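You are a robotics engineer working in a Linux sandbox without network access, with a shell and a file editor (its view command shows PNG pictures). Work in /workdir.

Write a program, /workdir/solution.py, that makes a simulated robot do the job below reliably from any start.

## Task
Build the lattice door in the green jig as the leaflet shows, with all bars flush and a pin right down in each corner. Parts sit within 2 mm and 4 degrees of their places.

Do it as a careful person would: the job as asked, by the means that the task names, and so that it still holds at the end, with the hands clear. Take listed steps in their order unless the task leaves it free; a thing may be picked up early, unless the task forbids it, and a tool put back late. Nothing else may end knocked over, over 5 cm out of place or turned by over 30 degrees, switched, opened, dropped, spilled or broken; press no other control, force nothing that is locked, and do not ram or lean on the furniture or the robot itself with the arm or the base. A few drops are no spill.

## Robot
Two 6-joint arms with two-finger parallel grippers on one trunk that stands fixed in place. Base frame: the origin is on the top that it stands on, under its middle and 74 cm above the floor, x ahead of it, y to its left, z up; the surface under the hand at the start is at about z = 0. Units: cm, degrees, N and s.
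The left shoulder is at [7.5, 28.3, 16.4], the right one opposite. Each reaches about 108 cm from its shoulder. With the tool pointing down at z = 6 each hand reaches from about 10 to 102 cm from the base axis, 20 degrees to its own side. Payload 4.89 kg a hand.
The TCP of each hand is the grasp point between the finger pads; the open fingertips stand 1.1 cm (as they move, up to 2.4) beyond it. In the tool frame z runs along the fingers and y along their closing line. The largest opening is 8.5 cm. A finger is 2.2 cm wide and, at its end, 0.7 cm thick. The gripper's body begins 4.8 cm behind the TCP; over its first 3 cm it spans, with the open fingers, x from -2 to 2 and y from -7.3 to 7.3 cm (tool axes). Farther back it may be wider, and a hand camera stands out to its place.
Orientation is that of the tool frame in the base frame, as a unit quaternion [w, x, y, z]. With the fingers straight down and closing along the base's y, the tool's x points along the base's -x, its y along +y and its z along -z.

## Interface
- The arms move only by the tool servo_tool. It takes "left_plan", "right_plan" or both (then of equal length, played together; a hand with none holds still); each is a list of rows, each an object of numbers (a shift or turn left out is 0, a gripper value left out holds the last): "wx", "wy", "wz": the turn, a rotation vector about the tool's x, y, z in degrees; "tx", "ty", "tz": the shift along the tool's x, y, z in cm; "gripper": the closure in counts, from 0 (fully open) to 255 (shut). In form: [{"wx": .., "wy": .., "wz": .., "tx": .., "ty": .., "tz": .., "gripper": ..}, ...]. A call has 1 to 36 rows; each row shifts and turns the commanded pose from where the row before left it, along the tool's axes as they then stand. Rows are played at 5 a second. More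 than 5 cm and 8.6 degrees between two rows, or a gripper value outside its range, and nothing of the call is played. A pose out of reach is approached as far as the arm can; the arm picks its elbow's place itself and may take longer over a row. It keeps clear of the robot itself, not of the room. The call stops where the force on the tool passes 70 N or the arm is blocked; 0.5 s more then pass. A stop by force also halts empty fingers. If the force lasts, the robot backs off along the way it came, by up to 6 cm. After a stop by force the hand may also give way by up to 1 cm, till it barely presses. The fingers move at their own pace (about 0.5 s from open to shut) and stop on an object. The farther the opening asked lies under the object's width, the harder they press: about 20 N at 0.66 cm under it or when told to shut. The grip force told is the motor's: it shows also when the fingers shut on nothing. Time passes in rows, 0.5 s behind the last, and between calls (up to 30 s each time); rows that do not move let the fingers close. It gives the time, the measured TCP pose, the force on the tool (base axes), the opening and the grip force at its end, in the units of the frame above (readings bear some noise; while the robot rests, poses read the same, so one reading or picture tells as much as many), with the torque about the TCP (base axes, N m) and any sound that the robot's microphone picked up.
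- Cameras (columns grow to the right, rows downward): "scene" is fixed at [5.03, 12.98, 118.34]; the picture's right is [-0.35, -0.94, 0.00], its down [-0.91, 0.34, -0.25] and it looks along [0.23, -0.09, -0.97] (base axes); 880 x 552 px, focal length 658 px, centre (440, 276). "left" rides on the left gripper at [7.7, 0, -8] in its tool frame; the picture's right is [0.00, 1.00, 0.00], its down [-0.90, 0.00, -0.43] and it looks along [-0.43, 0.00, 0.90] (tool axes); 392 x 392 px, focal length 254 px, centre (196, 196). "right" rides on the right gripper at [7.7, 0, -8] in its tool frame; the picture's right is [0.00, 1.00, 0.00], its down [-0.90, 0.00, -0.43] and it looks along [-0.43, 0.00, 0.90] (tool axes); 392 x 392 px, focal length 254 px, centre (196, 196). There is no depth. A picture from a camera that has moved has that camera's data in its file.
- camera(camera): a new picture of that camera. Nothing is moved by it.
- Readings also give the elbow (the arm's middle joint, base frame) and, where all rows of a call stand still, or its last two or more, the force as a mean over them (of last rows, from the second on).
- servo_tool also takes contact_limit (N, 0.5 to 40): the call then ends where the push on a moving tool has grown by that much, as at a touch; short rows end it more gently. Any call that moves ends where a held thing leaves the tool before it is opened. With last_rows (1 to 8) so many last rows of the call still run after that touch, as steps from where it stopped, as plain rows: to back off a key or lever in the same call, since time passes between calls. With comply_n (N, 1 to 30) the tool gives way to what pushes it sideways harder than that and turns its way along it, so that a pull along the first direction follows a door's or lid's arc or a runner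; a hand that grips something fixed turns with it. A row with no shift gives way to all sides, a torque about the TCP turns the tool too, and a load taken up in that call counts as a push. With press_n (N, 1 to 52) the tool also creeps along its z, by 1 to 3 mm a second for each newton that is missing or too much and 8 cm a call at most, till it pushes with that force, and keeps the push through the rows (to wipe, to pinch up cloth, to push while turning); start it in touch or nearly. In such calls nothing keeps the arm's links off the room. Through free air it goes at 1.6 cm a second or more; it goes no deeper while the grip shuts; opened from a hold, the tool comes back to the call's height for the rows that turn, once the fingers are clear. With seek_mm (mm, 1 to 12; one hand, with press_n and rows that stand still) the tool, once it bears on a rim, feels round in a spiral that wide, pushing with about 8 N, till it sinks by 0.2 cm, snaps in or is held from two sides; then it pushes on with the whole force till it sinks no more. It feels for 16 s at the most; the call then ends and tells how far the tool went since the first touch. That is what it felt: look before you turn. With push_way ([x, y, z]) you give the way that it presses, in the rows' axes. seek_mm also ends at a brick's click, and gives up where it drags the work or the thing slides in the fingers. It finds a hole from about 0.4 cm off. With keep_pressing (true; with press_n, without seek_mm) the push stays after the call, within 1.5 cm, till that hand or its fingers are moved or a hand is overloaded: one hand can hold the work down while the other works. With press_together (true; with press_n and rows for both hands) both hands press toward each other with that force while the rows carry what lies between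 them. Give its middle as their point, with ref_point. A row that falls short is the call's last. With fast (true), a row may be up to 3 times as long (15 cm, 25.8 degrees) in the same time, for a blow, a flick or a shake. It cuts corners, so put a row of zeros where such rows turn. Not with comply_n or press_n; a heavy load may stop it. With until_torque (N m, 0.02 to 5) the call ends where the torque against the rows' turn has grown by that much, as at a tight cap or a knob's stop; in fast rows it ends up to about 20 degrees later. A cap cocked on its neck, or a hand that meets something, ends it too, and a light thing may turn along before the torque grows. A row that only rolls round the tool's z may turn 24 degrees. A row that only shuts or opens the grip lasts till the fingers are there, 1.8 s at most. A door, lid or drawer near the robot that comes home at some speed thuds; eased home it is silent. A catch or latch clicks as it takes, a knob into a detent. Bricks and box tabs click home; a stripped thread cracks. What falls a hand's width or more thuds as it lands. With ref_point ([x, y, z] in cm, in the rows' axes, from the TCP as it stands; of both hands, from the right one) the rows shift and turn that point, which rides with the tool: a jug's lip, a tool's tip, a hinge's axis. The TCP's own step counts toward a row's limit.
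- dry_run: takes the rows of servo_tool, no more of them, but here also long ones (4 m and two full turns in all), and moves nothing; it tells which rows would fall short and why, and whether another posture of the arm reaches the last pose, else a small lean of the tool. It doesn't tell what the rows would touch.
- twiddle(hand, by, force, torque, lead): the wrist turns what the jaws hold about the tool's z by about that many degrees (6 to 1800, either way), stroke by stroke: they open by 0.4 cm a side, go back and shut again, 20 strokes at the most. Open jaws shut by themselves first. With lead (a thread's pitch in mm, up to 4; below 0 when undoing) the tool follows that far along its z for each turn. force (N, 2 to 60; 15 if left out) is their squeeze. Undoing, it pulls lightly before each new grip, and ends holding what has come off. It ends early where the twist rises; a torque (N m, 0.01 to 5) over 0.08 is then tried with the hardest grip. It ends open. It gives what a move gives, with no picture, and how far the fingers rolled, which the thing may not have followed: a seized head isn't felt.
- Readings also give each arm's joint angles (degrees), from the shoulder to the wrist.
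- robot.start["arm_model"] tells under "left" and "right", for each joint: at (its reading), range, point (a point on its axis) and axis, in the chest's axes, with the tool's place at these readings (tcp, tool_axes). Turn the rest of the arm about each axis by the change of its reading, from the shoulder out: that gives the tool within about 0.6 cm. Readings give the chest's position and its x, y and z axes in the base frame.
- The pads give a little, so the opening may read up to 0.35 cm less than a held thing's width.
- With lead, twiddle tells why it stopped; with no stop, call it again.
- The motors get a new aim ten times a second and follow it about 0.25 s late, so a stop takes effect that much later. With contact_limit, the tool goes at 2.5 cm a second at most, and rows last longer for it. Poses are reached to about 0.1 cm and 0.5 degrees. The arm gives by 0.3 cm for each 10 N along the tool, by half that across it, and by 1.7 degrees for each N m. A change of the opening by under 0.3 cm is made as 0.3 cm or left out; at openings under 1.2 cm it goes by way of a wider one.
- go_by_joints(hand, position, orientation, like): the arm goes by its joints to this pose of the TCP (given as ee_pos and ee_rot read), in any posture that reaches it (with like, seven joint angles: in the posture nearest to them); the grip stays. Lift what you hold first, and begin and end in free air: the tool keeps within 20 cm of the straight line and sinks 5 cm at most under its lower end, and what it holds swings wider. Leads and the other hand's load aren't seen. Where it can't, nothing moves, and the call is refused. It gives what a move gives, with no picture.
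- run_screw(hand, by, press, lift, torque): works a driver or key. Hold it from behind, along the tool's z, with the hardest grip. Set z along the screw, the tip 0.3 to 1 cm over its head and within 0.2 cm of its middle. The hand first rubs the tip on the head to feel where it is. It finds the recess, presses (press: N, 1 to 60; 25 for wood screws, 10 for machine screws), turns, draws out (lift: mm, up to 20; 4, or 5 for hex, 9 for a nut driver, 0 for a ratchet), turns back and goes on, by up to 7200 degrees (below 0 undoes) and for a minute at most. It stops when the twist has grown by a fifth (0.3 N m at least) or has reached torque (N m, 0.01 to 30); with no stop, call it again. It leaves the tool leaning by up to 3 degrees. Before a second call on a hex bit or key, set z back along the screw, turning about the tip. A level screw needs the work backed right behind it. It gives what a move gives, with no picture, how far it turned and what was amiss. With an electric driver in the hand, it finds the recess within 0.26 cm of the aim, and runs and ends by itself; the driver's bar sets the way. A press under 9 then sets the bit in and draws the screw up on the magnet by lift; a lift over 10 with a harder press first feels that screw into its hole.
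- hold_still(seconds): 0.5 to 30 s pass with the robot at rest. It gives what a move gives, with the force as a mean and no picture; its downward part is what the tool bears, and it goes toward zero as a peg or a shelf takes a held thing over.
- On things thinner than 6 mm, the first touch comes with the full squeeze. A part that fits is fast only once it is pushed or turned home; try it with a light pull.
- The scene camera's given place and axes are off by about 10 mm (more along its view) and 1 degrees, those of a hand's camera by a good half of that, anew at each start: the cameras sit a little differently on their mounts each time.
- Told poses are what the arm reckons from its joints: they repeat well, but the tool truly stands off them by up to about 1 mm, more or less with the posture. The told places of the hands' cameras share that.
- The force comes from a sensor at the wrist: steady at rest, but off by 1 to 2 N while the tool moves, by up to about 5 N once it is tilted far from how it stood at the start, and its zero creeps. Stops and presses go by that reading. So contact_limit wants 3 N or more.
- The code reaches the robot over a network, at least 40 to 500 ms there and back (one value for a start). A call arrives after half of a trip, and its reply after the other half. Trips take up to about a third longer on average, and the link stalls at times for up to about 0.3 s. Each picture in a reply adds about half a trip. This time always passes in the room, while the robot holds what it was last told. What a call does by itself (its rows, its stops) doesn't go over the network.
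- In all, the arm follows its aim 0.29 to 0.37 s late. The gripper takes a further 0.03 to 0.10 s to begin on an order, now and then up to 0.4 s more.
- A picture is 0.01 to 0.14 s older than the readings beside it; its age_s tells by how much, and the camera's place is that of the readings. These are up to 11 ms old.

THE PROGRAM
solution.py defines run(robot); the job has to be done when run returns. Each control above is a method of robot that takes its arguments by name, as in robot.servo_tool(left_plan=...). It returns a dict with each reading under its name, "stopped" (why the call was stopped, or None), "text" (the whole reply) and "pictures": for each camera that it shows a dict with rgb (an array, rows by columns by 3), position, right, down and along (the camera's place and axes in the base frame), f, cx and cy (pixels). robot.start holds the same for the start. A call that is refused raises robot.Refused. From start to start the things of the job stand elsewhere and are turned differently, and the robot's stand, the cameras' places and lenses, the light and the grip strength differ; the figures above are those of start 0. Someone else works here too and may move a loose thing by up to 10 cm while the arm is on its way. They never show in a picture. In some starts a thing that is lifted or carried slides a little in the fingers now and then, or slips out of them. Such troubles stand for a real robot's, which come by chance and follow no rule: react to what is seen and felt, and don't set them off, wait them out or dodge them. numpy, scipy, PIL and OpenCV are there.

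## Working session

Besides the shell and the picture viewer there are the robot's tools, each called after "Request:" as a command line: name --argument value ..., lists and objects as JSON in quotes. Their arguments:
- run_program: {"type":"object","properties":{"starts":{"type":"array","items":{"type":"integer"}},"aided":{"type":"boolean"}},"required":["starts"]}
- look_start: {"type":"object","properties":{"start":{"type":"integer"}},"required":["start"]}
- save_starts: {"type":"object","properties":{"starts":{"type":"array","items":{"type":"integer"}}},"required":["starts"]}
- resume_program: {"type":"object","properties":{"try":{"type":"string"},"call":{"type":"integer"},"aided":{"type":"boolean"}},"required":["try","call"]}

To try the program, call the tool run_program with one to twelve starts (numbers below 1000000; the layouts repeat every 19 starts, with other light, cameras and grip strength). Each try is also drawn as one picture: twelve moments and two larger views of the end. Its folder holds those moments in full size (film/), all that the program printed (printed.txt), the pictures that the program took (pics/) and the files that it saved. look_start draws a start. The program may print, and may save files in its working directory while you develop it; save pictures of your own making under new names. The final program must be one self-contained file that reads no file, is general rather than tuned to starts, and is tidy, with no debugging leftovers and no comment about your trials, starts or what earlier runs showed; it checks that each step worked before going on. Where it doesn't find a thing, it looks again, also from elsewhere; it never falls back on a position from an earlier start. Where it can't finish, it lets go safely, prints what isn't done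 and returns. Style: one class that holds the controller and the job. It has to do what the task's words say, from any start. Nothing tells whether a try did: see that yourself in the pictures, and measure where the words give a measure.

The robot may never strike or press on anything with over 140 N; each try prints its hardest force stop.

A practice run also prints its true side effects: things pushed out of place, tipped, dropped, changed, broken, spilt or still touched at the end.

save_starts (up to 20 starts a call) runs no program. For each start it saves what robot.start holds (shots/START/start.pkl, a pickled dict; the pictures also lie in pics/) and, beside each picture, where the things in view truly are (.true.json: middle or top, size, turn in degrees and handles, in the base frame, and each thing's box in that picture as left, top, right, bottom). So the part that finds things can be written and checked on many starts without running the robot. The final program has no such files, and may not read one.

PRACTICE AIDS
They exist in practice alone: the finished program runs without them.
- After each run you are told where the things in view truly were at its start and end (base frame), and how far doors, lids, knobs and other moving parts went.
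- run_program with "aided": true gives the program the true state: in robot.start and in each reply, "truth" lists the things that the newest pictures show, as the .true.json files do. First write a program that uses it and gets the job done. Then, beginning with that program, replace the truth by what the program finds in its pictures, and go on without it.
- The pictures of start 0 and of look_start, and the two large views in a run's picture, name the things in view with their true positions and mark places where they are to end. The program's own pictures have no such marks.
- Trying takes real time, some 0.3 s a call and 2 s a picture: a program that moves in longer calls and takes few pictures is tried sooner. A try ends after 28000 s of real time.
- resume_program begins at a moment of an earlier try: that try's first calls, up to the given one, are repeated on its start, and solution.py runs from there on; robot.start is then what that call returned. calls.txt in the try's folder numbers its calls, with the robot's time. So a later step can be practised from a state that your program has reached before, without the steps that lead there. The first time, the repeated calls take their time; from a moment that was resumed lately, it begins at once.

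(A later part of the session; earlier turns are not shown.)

```bash
kill -- -$(cat /tmp/bash_jobs.1000/0c220e5d8e7c/pid) 2>&1; head -60 /tmp/bash_jobs.1000/0c220e5d8e7c/stdout | cut -c1-200; cd /workdir; ls; wc -l src/*.py
```

```text
    leads [(0.87, 36.4, 38.4, -4), (0.84, 28.8, 31.8, -4)]
    seen [36.47  38.454  0.89   0.002  0.011 -3.426] 0.9625781059074096
1.4712376594543457
    grasp 1.1124442843071323 [ 0.    0.   -1.68  0.    0.    0.  ]
0.17829489707946777
    leads [(0.79, 26.2, 14.8, -48)]
    seen [ 26.157  15.623   1.3    84.298 -37.244 -37.245] 0.0891760754156051
    propped [  25.178   16.696   -0.535 -164.497   72.661    0.596] 0.37848455311964174
    propped [ 26.206  14.524   3.911   0.459   1.585 132.24 ] 0.7801432273956215
7.597851037979126
    grasp 0.947795201565895 [  -0.     -0.     -1.68   -0.     -0.   -180.  ]
0.2142949104309082
drop view
[(0.77, 29.0, 31.4, -4), (0.77, 33.6, 31.6, 32)]
    leads [(1.0, 24.3, -17.9, 0), (0.99, 20.1, -33.5, 0), (0.98, 26.3, -24.8, 0)]
    seen [ 26.273 -24.775   1.596] [0. 0. 1.] 0.7841228479875528
0.8421928882598877
    grasp 0.04147103910301918 [-0.    0.   -2.83  0.    0.   45.  ]
0.44785404205322266
    leads [(0.98, 24.3, -14.7, 0), (0.95, 24.1, -19.0, 0)]
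    seen [ 23.978 -15.567   1.995] [-0.  0.  1.] 0.7297520464073235
0.8376517295837402
    grasp 0.0448217448338258 [ -0.     0.    -2.83   0.     0.   135.  ]
0.4538578987121582
    leads [(1.0, 47.3, -14.3, 0), (1.0, 49.5, -8.0, 0), (0.72, 44.0, -2.2, 0)]
    seen [49.712 -8.277  0.398] [-0.559  0.829  0.   ] 0.9941434975422865
0.8628051280975342
    grasp 10.97012186172139 [  2.13   -0.8    -0.    -69.282 -69.282  69.282]
0.2936999797821045
    leads [(1.0, 43.6, -3.7, 0)]
    seen [43.817 -3.354  2.8  ] [-0.  0.  1.] 0.6328007621440245
1.7771728038787842
    grasp 0.058056488277849025 [ -0.     0.    -2.83   0.     0.   135.  ]
0.45479726791381836
hand over
    grasp 10.052927040971333 [ 0.    1.28  0.   90.    0.   -0.  ]
    hand over 3.194154426167299 [ 0.    1.28  0.   90.    0.   -0.  ] [-5.9   0.   -1.68  0.    0.    0.  ]
    grasp 13.052927040971333 [   0.     -0.      1.68 -180.     -0.      0.  ]
    hand over 13.19381094457577 [   0.     -0.      1.68 -180.     -0.      0.  ] [-5.9   1.28  0.   90.    0.   -0.  ]
    hand over 1.169959565500099 [-5.9   1.28  0.   90.   -0.   -0.  ] [  -0.     -0.     -1.68   -0.     -0.   -180.  ]
    grasp 10.052927040971333 [  0.    -1.28  -0.   -90.     0.     0.  ]
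    hand over 4.127441607577742 [  0.    -1.28  -0.   -90.     0.     0.  ] [   5.9     0.     -1.68   -0.     -0.   -180.  ]
    grasp 10.052927040971333 [ 0.    1.28  0.   90.    0.   -0.  ]
    hand over 13.194154426167298 [ 0.    1.28  0.   90.    0.   -0.  ] [-5.9   0.   -1.68  0.    0.    0.  ]
    hand over 10.244154426167299 [-5.9   0.   -1.68 -0.   -0.   -0.  ] [ 0.    1.28  0.   90.    0.   -0.  ]
    hand over 13.194154426167298 [ 0.    1.28  0.   90.   -0.   -0.  ] [-5.9   0.   -1.68  0.    0.    0.  ]
    hand over 10.244154426167299 [-5.9  -0.   -1.68 -0.   -0.    0.  ] [ 0.    1.28  0.   90.    0.   -0.  ]
    hand over 13.194154426167298 [-0.    1.28  0.   90.   -0.   -0.  ] [-5.9   0.   -1.68  0.    0.    0.  ]
    hand over 10.244154426167299 [-5.9  -0.   -1.68 -0.   -0.   -0.  ] [ 0.    1.28  0.   90.    0.   -0.  ]
    hand over 13.194154426167298 [ 0.    1.28  0.   90.   -0.   -0.  ] [-5.9   0.   -1.68  0.    0.    0.  ]
    hand over 10.244154426167299 [-5.9   0.   -1.68 -0.   -0.   -0.  ] [ 0.    1.28  0.   90.    0.   -0.  ]
    hand over 13.194154426167298 [ 0.    1.28  0.   90.   -0.   -0.  ] [-5.9   0.   -1.68  0.    0.    0.  ]
    hand over 10.244154426167299 [-5.9   0.   -1.68 -0.   -0.    0.  ] [ 0.    1.28  0.   90.    0.   -0.  ]
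    hand over 13.194154426167298 [ 0.    1.28  0.   90.   -0.   -0.  ] [-5.9   0.   -1.68  0.    0.    0.  ]
    hand over 10.244154426167299 [-5.9   0.   -1.68 -0.   -0.   -0.  ] [ 0.    1.28  0.   90.    0.   -0.  ]
    hand over 13.194154426167298 [ 0.    1.28  0.   90.   -0.   -0.  ] [-5.9   0.   -1.68  0.    0.    0.  ]
    hand over 10.244154426167299 [-5.9   0.   -1.68 -0.   -0.   -0.  ] [ 0.    1.28  0.   90.    0.   -0.  ]
    hand over 13.194154426167298 [ 0.    1.28  0.   90.   -0.   -0.  ] [-5.9   0.   -1.68  0.    0.    0.  ]
    hand over 10.244154426167299 [-5.9   0.   -1.68  0.   -0.    0.  ] [ 0.    1.28  0.   90.    0.   -0.  ]
    hand over 13.194154426167298 [ 0.    1.28 -0.   90.   -0.   -0.  ] [-5.9   0.   -1.68  0.    0.    0.  ]
__pycache__
build.sh
dimfit.py
exp
explore_base.py
f1.pkl
f1.py
f1r.pkl
f2.py
lib.py
main.py
montage.py
old
ortho.py
pics
runs
shots
solution.py
src
start0
stub.py
t.py
t0.py
t1.py
t2.py
t3.py
truth.py
view
  194 src/a_geometry.py
  241 src/b_vision.py
  177 src/c_find.py
  249 src/d_motion.py
  486 src/e_job.py
   65 src/z_dev.py
 1412 total
```

```bash
cd /workdir; cat src/a_geometry.py src/b_vision.py
```

```text
"""Builds the lattice door in its jig: stiles, rails, pins, long bars, short bars.

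Lengths are in cm and angles in degrees. A pose is a 4 x 4 matrix in the base frame.
All things are found with the hand cameras, which are first calibrated on the jig.
"""
from itertools import product
from types import SimpleNamespace as Record

import cv2
import numpy as np
from numpy.linalg import inv, norm
from scipy import ndimage
from scipy.spatial import cKDTree
from scipy.spatial.transform import Rotation


# ---------------------------------------------------------------- poses

def rigid(place, rotation):
    pose = np.eye(4)
    pose[:3, :3], pose[:3, 3] = rotation, place
    return pose


def frame(x=0, y=0, z=0, yaw=0, pitch=0, roll=0):
    turn = Rotation.from_euler('ZYX', [yaw, pitch, roll], degrees=True)
    return rigid((x, y, z), turn.as_matrix())


def pose_of(step):
    """The pose for six numbers: a shift and a rotation vector."""
    return rigid(step[:3], Rotation.from_rotvec(step[3:], degrees=True).as_matrix())


def step_between(start, end):
    """The shift and rotation vector from one pose to another, in the first one's axes."""
    change = inv(start) @ end
    return np.r_[change[:3, 3], Rotation.from_matrix(change[:3, :3]).as_rotvec(degrees=True)]


def placed(pose, points):
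    return np.asarray(points) @ pose[:3, :3].T + pose[:3, 3]


def raised(pose, height):
    return frame(z=height) @ pose


def yaw_of(pose):
    return np.degrees(np.arctan2(pose[1, 0], pose[0, 0]))


def wrapped(angle):
    return (angle + 180) % 360 - 180


def unit(vectors):
    return vectors / (norm(vectors, axis=-1, keepdims=True) + 1e-12)


# ---------------------------------------------------------------- shapes

def box(xs, ys, zs):
    return np.sort([xs, ys, zs], axis=1)


def solid(name, colour, blocks, cuts=(), holes=(), spacing=0.25):
    """A shape made of blocks less cuts, with points along its edges and round its holes."""
    boxes = np.round([*blocks, *cuts], 6)
    grid = [np.unique(boxes[:, axis]) for axis in range(3)]
    filled = np.zeros([len(lines) - 1 for lines in grid], bool)
    for number, bounds in enumerate(boxes):
        inside = tuple(slice(*np.searchsorted(grid[axis], bounds[axis])) for axis in range(3))
        filled[inside] = number < len(blocks)

    edges = []
    for axes in ((0, 1, 2), (1, 2, 0), (2, 0, 1)):
        along, first, second = np.eye(3)[list(axes)]
        a, b, c = (grid[axis] for axis in axes)
        cells = np.pad(filled, 1).transpose(axes)[1:-1]
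        for i, j, k in np.ndindex(len(a) - 1, len(b), len(c)):
            around = cells[i, j:j + 2, k:k + 2]
            if around.sum() % 2 == 0:
                continue
            sides = (1 - 2 * np.argwhere(around)[0]) * (around.sum() == 1)
            count = max(1, round((a[i + 1] - a[i]) / spacing))
            for t in a[i] + (np.arange(count) + 0.5) / count * (a[i + 1] - a[i]):
                point = t * along + b[j] * first + c[k] * second
                edges.append((point, along, sides[0] * first, sides[1] * second))
    for centre, angle in product(holes, np.arange(12) * np.pi / 6):
        spoke = np.array([np.cos(angle), np.sin(angle), 0])
        edges.append((centre + 0.42 * spoke, np.cross((0, 0, 1), spoke), np.zeros(3), np.zeros(3)))

    runs = []
    for j, k in np.ndindex(filled.shape[1:]):
        ends = np.flatnonzero(np.diff(np.pad(filled[:, j, k], 1))).reshape(-1, 2)
        runs += [box(grid[0][pair], grid[1][j:j + 2], grid[2][k:k + 2]) for pair in ends]
    half = np.array([np.abs(lines).max() for lines in grid])
    return Record(name=name, colour=colour, half=half, edges=np.array(edges), boxes=np.array(runs))


def bar(name, colour, size, cuts, holes=()):
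    return solid(name, colour, [box(*[(-side / 2, side / 2) for side in size])], cuts, holes)


def slots(places, ys, zs):
    return [box((x - 0.625, x + 0.625), ys, zs) for x in places]


def inside(points, things):
    """Which points lie in one of the things."""
    within = np.zeros(points.shape[:-1], bool)
    for shape, pose in things:
        local = placed(inv(pose), points)[..., None, :]
        within |= ((local > shape.boxes[..., 0]) & (local < shape.boxes[..., 1])).all(-1).any(-1)
    return within


LONG_BAR_LINES, SHORT_BAR_LINES = (0, -3.8, 3.8), (-4.4, 4.4, -8.4, 8.4)
CORNERS = list(product((-1, 1), repeat=2))

JIG = solid('jig', 'green', [box((-17.2, 17.2), (-12.2, 12.2), (0, 1.2))] + [
    box(np.multiply(xs, u), np.multiply(ys, v), (1.2, top)) for u, v in CORNERS
    for xs, ys, top in (((15.03, 17), (6.4, 12), 2.6), ((11.2, 17), (10.03, 12), 2.6),
                        ((9.8, 11.8), (5.96, 7.36), 1.7))], spacing=0.5)
STILE = bar('stile', 'red', (30, 2.6, 1.8),
            slots(SHORT_BAR_LINES, (-1.3, -0.48), (-0.3, 0.9))
            + [box((12.37 * u, 15 * u), (-1.3, 1.3), (0, 0.9)) for u in (-1, 1)],
            [(13.7, 0, 0), (-13.7, 0, 0)])
RAIL = bar('rail', 'red', (20, 2.6, 1.8),
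           slots(LONG_BAR_LINES, (-1.3, -0.48), (-0.3, 0.9))
           + [box((7.37 * u, 10 * u), (-1.3, 1.3), (-0.9, 0)) for u in (-1, 1)],
           [(8.7, 0, 0.9), (-8.7, 0, 0.9)])
LONG_BAR = bar('long bar', 'wood', (26.4, 1.2, 1.2), slots(SHORT_BAR_LINES, (-0.6, 0.6), (0, 0.6)))
SHORT_BAR = bar('short bar', 'wood', (16.4, 1.2, 1.2), slots(LONG_BAR_LINES, (-0.6, 0.6), (-0.6, 0)))
PIN = Record(name='pin', colour='red', half=np.array([0.4, 0.4, 1.6]),
             boxes=np.array([box((-0.3, 0.3), (-0.3, 0.3), (-1.6, 1.6))]),
             rings=np.array([(r * np.cos(a), r * np.sin(a), z * u)
                             for r, z in ((0.4, 1.5), (0.3, 1.6)) for u in (-1, 1)
                             for a in np.arange(32) * np.pi / 16]))

# The leaflet's steps: each part with the pose of its middle in the jig's frame.
STEPS = ([(STILE, frame(0, 8.7, 2.1)), (STILE, frame(0, -8.7, 2.1, yaw=180))]
         + [(RAIL, frame(13.7 * u, 0, 2.1, yaw=-90 * u)) for u in (-1, 1)]
         + [(PIN, frame(13.7 * u, 8.7 * v, 2.8)) for u, v in CORNERS]
         + [(LONG_BAR, frame(0, y, 2.4)) for y in LONG_BAR_LINES]
         + [(SHORT_BAR, frame(x, 0, 2.4, yaw=90)) for x in SHORT_BAR_LINES])


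# ---------------------------------------------------------------- the robot's build

BASES = {'left': np.array([6., 42.]), 'right': np.array([6., -42.])}
SIDES = {'left': 1, 'right': -1}
OTHER = {'left': 'right', 'right': 'left'}
DOWN = frame(pitch=180)
CAMERA_MOUNT = frame(7.7, 0, -8, pitch=-25.48) @ frame(yaw=90)
WIDE_OPEN = 8.53
FINGER_HALF_WIDTH = 1.1


def tip_length(opening):
    """How far the fingertips stand beyond the TCP."""
    return np.interp(opening, (2.2, 3.1, 4.5, 6.5, 8.5), (2.38, 2.32, 2.14, 1.73, 1.06))


def corners_of(bounds):
    return np.array(list(product(*bounds)), float)


def wrist_of(hand, tools):
    """For tool poses, the wrist's distance from the arm's base axis and the arm's heading."""
    offset = tools[..., :2, 3] - 24.2 * tools[..., :2, 2] - BASES[hand]
    radius = norm(offset, axis=-1)
    swing = np.arcsin(np.minimum(13.3 / np.maximum(radius, 1e-6), 1))
    return radius, np.degrees(np.arctan2(offset[..., 1], offset[..., 0]) + SIDES[hand] * swing)


def shoulder_hull(hand, tool):
    """Points whose hull covers the arm's shoulder."""
    across = frame(*BASES[hand], yaw=wrist_of(hand, tool)[1] - 90 * SIDES[hand])
    ring = np.arange(8) * np.pi / 4
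    return placed(across, [(x, 6.5 * np.cos(a), 16.4 + 6.5 * np.sin(a)) for x in (-6, 20) for a in ring])


def gripper_hulls(opening):
    """Sets of points in the tool's frame whose hulls cover what the camera sees of the hand."""
    tip, inner = tip_length(opening), opening / 2
    hulls = [corners_of(((-2, 2.6), (-2.5, 2.5), (-6, -4.8)))]
    for side in (-1, 1):
        end = corners_of(((-1.1, 1.1), (inner, inner + 0.75), (tip,)))
        root = corners_of(((-1.2, 1.2), (inner, inner + 1.1), (tip - 3.7,)))
        knuckle = corners_of(((-2, 2), (inner - 0.3, inner + 3.4), (tip - 5.6, -5.5)))
        hulls += [np.r_[end, root] * (1, side, 1), np.r_[root, knuckle] * (1, side, 1)]
    return hulls


# ---------------------------------------------------------------- pictures

def ramp(values, low, high):
    return np.clip((values - low) / (high - low), 0, 1)


def chroma_of(rgb):
    """The logarithms of red over green and of green over blue."""
    return -np.diff(np.log(rgb + 4), axis=-1)


def colour_cast(rgb):
    """The chroma of the grey table, which fills most of a picture from high up."""
    chroma = chroma_of(cv2.blur(rgb, (5, 5)))[rgb.mean(2) > 70]
    cast = np.zeros(2)
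    for width in (0.25, 0.15, 0.08, 0.05, 0.05):
        near = norm(chroma - cast, axis=1) < width
        if near.any():
            cast = np.median(chroma[near], axis=0)
    return cast


def colour_layers(rgb, cast):
    """The smoothed picture, and maps from 0 to 1 of the colours of the job's things."""
    smooth = cv2.GaussianBlur(rgb, (0, 0), 0.6)
    red, yellow = np.moveaxis(chroma_of(smooth) - cast, -1, 0).astype(np.float32)
    lit = ramp(smooth.max(2), 14, 28)
    bright = ramp(smooth.max(2) / np.median(smooth.max(2)), 0.7, 1.1)
    return {'rgb': smooth,
            'white': ramp(smooth.min(2), 0, 255) * ramp(-np.hypot(red, yellow), -0.2, -0.12),
            'green': ramp(-red, 0.1, 0.3) * lit,
            'red': ramp(red, 0.11, 0.26) * ramp(red - yellow, -0.12, -0.02) * lit,
            'wood': ramp(yellow, 0.06, 0.16) * ramp(yellow - red, 0, 0.05) * ramp(red, -0.12, -0.02) * bright}


def pixels_of(shot, points):
    """Where points of the base frame show in a picture."""
    local = placed(inv(shot.camera), points)
    return shot.f * local[..., :2] / np.maximum(local[..., 2:], 0.1) + shot.centre


def on_plane(shot, pixels, height):
    """The points at a height that show at these pixels."""
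    rays = np.c_[(pixels - shot.centre) / shot.f, np.ones(len(pixels))] @ shot.camera[:3, :3].T
    eye = shot.camera[:3, 3]
    return eye + rays * (height - eye[2]) / np.minimum(rays[:, 2:], -0.05)


def sample(image, pixels):
    order = np.moveaxis(pixels[..., ::-1], -1, 0)
    if image.ndim == 2:
        return ndimage.map_coordinates(image, order, order=1)
    return np.stack([ndimage.map_coordinates(plane, order, order=1) for plane in image.transpose(2, 0, 1)], -1)


def cover(mask, shot, points):
    """Paints the hull of those points that lie before the camera."""
    points = points[placed(inv(shot.camera), points)[:, 2] > 1]
    if len(points):
        cv2.fillConvexPoly(mask, cv2.convexHull(pixels_of(shot, points).round().astype(np.int32)), 1)


def free_view(shot, margin):
    """A map that is 1 where the robot does not cover the picture."""
    covered = np.zeros(shot.layers['rgb'].shape[:2], np.uint8)
    for hull in gripper_hulls(shot.opening):
        cover(covered, shot, placed(shot.tool, hull))
    cover(covered, shot, shoulder_hull(shot.hand, shot.tool))
    covered[[0, -1]] = covered[:, [0, -1]] = 1
    return (cv2.distanceTransform(1 - covered, cv2.DIST_L2, 3) > margin).astype(np.float32)


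def covered_by(shot, things, lowest=0.01):
    """A map that is 1 where these things show, as far as they lie above a height."""
    covered = np.zeros(shot.free.shape, np.uint8)
    for shape, pose in things:
        for bounds in shape.boxes:
            corners = placed(pose, corners_of(bounds))
            cover(covered, shot, corners[corners[:, 2] > lowest])
    return covered


def singled_out(shots, shape, known):
    """Copies of the shots in which the shape's colour is left only to loose things. Their map
    'clear' is 0 where a known thing of that colour shows. Pins are darker than the frame's top."""
    copies, square = [], np.ones((3, 3))
    alike = [(kind, pose) for kind, pose in known if kind.colour == shape.colour]
    for shot in shots:
        colour, covered = shot.layers[shape.colour], covered_by(shot, alike)
        if shape.colour == 'wood':
            covered |= covered_by(shot, [thing for thing in known if thing[0] is JIG], 1.5)
        covered = cv2.dilate(covered, square)
        if shape is PIN:
            tops = cv2.erode(covered_by(shot, [thing for thing in alike if thing[0] is not PIN], 2.9), square)
            tops &= 1 - cv2.dilate(covered_by(shot, [thing for thing in alike if thing[0] is PIN], 2.9), square)
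            red = shot.layers['rgb'][..., 0]
            dark = ramp(-red / (cv2.morphologyEx(red, cv2.MORPH_CLOSE, np.ones((21, 21))) + 1), -0.85, -0.7)
            colour, covered = colour * np.where(tops, dark, 1), covered & (1 - tops)
        clear = shot.free * (1 - covered)
        layers = {**shot.layers, shape.colour: np.float32(colour * (1 - covered))}
        copies.append(Record(**{**vars(shot), 'layers': layers, 'clear': clear}))
    return copies


def hidden(points, eye, shape, pose):
    """Which points have the shape between them and the eye."""
    points, eye = placed(inv(pose), points), placed(inv(pose), eye)
    rays = unit(eye - points)
    rays[np.abs(rays) < 1e-9] = 1e-9
    cuts = (shape.boxes[None] - points[:, None, :, None]) / rays[:, None, :, None]
    enter, leave = cuts.min(3).max(2), cuts.max(3).min(2)
    return (leave - np.maximum(enter, 0) > 0.01).any(1)


# ---------------------------------------------------------------- fitting shapes to pictures

def pin_outline(shot, pose):
    """Points on a pin's outline, with the outline's direction there."""
    pixels = pixels_of(shot, placed(pose, PIN.rings))
    hull = cv2.convexHull(pixels.astype(np.float32), returnPoints=False)[:, 0]
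    starts, ends = PIN.rings[hull], PIN.rings[np.roll(hull, -1)]
    counts = np.maximum(1, norm(ends - starts, axis=1) // 0.1).astype(int)
    points = [a + (b - a) * (k + 0.5) / n for a, b, n in zip(starts, ends, counts) for k in range(n)]
    return np.array(points), np.repeat(unit(ends - starts), counts, axis=0)


def visible_edges(shot, shape, pose, outline_only, others):
    """The shape's edge points in view, the edges' directions, and their pixels and normals in the picture."""
    eye = shot.camera[:3, 3]
    if shape is PIN:
        points, ways = pin_outline(shot, pose)
    else:
        points, ways, first, second = shape.edges.transpose(1, 0, 2)
        sight = placed(inv(pose), eye) - points
        keep = (sight * first).sum(1) * (sight * second).sum(1) < 0 if outline_only else slice(None)
        points, ways = points[keep], ways[keep]
        others = [(shape, pose), *others]
    pixels = pixels_of(shot, placed(pose, points))
    keep = sample(shot.free, pixels) > 0.5
    for other in others:
        keep[keep] = ~hidden(placed(pose, points[keep]), eye, *other)
    points, ways, pixels = points[keep], ways[keep], pixels[keep]
    along = unit(pixels_of(shot, placed(pose, points + 0.01 * ways)) - pixels)
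    normals = along[:, ::-1] * (1, -1)
    if outline_only or shape is PIN:
        return points, ways, pixels, normals
    i, j = cKDTree(pixels).query_pairs(4.2, output_type='ndarray').T
    across = np.abs(((pixels[i] - pixels[j]) * normals[i]).sum(1))
    blurred = (across > 0.3) & (across < 3) & (np.abs((along[i] * along[j]).sum(1)) > 0.9)
    keep = ~np.isin(np.arange(len(points)), np.r_[i[blurred], j[blurred]])
    return points[keep], ways[keep], pixels[keep], normals[keep]


def nearest_edges(image, pixels, normals, reach):
    """For each pixel, the offset along its normal to the likeliest edge, and that edge's contrast."""
    offsets = np.arange(-reach - 1.5, reach + 1.6, 0.5)
    if not len(pixels):
        return np.zeros(0), np.zeros(0)
    lines = pixels[:, None] + offsets[:, None] * normals[:, None]
    along = (normals[:, ::-1] * (1, -1))[:, None]
    profiles = np.mean([cv2.remap(image, (lines + k * along).astype(np.float32), None, cv2.INTER_LANCZOS4,
                                  borderMode=cv2.BORDER_REPLICATE) for k in (-1, 0, 1)], axis=0)
    slopes = norm(np.atleast_3d(profiles[:, 4:] - profiles[:, :-4]), axis=2)
    before, here, after = slopes[:, :-2], slopes[:, 1:-1], slopes[:, 2:]
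    peaks = here * ((here >= before) & (here > after))
    best = np.arange(len(pixels)), np.argmax(peaks * np.exp(-(offsets[3:-3] / reach) ** 2), axis=1)
    bend = np.minimum(before[best] - 2 * here[best] + after[best], -1e-6)
    return offsets[3:-3][best[1]] + np.clip(0.25 * (before[best] - after[best]) / bend, -0.5, 0.5), peaks[best]


def edge_errors(shot, shape, pose, layer, reach, others):
    """How far the picture's edges lie off the shape's (px), their weights, and how the shape's
    edges move with a step of the shape and with a step of the camera."""
    points, _, pixels, normals = visible_edges(shot, shape, pose, layer != 'rgb', others)
    offsets, contrast = nearest_edges(shot.layers[layer], pixels, normals, reach)
    weights = ramp(contrast, 6, 40) if layer == 'rgb' else ramp(contrast, 0.15, 0.5)
    view = inv(shot.camera) @ pose
    seen = placed(view, points)
    slope = np.c_[normals, -(normals * seen[:, :2]).sum(1) / seen[:, 2]] * shot.f / seen[:, 2:]
    own = slope @ view[:3, :3]
    by_shape = np.c_[own, np.radians(np.cross(points, own))]
    by_camera = -np.c_[slope, np.radians(np.cross(seen, slope))]
    return offsets, weights, np.c_[by_shape, by_camera]


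def fit(shots, shape, guess, spread, stages, others=(), mount_spread=None):
    """The pose near the guess that lays the shape's edges on those of the pictures.

    The spread tells how far each of the pose's six numbers may be off, in the shape's axes. A stage
    is a layer and a reach in pixels. With mount_spread the shots' cameras are corrected, too.
    """
    pose = guess
    stiffness = 1 / np.r_[spread, mount_spread or ()] ** 2
    for layer, reach in stages:
        parts = [edge_errors(shot, shape, pose, layer, reach, others) for shot in shots]
        offsets, weights, slopes = (np.concatenate(part) for part in zip(*parts))
        slopes = slopes[:, :len(stiffness)]
        so_far = np.r_[step_between(guess, pose), step_between(shots[0].tool @ CAMERA_MOUNT, shots[0].camera)]
        change = np.zeros(len(stiffness))
        for scale in np.geomspace(reach, max(reach / 4, 0.4), 6):
            trust = weights / (1 + ((offsets - slopes @ change) / scale) ** 2) ** 2
            change = np.linalg.solve(slopes.T * trust @ slopes + np.diag(stiffness),
                                     slopes.T * trust @ offsets - stiffness * so_far[:len(stiffness)])
        pose = pose @ pose_of(change[:6])
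        for shot in shots if mount_spread else ():
            shot.camera = shot.camera @ pose_of(change[6:])
    return pose


def agreement(shots, shape, pose, others=()):
    """For the shape's edge points in view, from 0 to 1, whether the pictures show an edge there:
    those of its lengthwise edges, and those of the crosswise edges in each half."""
    found, groups, axis = [], [], np.argmax(shape.half)
    for shot in shots:
        points, ways, pixels, normals = visible_edges(shot, shape, pose, False, others)
        offsets, contrast = nearest_edges(shot.layers['rgb'], pixels, normals, 1.5)
        found += list(ramp(contrast, 5, 12) * ramp(-np.abs(offsets), -1.2, -0.6))
        groups += list((np.abs(ways[:, axis]) < 0.7) * (1 + (points[:, axis] > 0)))
    return [np.array(found)[np.array(groups) == group] for group in range(3)]


def score_of(shots, shape, pose, others=(), unseen=0.5):
    """The share of the shape's edges in view that the pictures bear out; for a bar, in the worst group."""
    groups = agreement(shots, shape, pose, others)
    found = np.concatenate(groups)
    shares = [group.mean() if len(group) > 4 else unseen for group in groups if shape is not PIN]
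    return min([found.sum() / max(len(found), 40), *shares])


def merit_of(shots, shape, pose, others=()):
    """What speaks for a bar's pose: notches and ends that are seen, less edges that are missed."""
    lengthwise, *crosswise = agreement(shots, shape, pose, others)
    return (np.concatenate(crosswise) - 0.4).sum() - 0.5 * (1 - lengthwise).sum()


def coarse_to_fine(shape, reach):
    """Stages for a fit that begins up to so many pixels off."""
    coarse = [(shape.colour, r) for r in (24, 24, 12, 12, 6, 6, 4) if r <= reach]
    return coarse + [('rgb', r) for r in (3, 2, 1.5, 1.5)]
```

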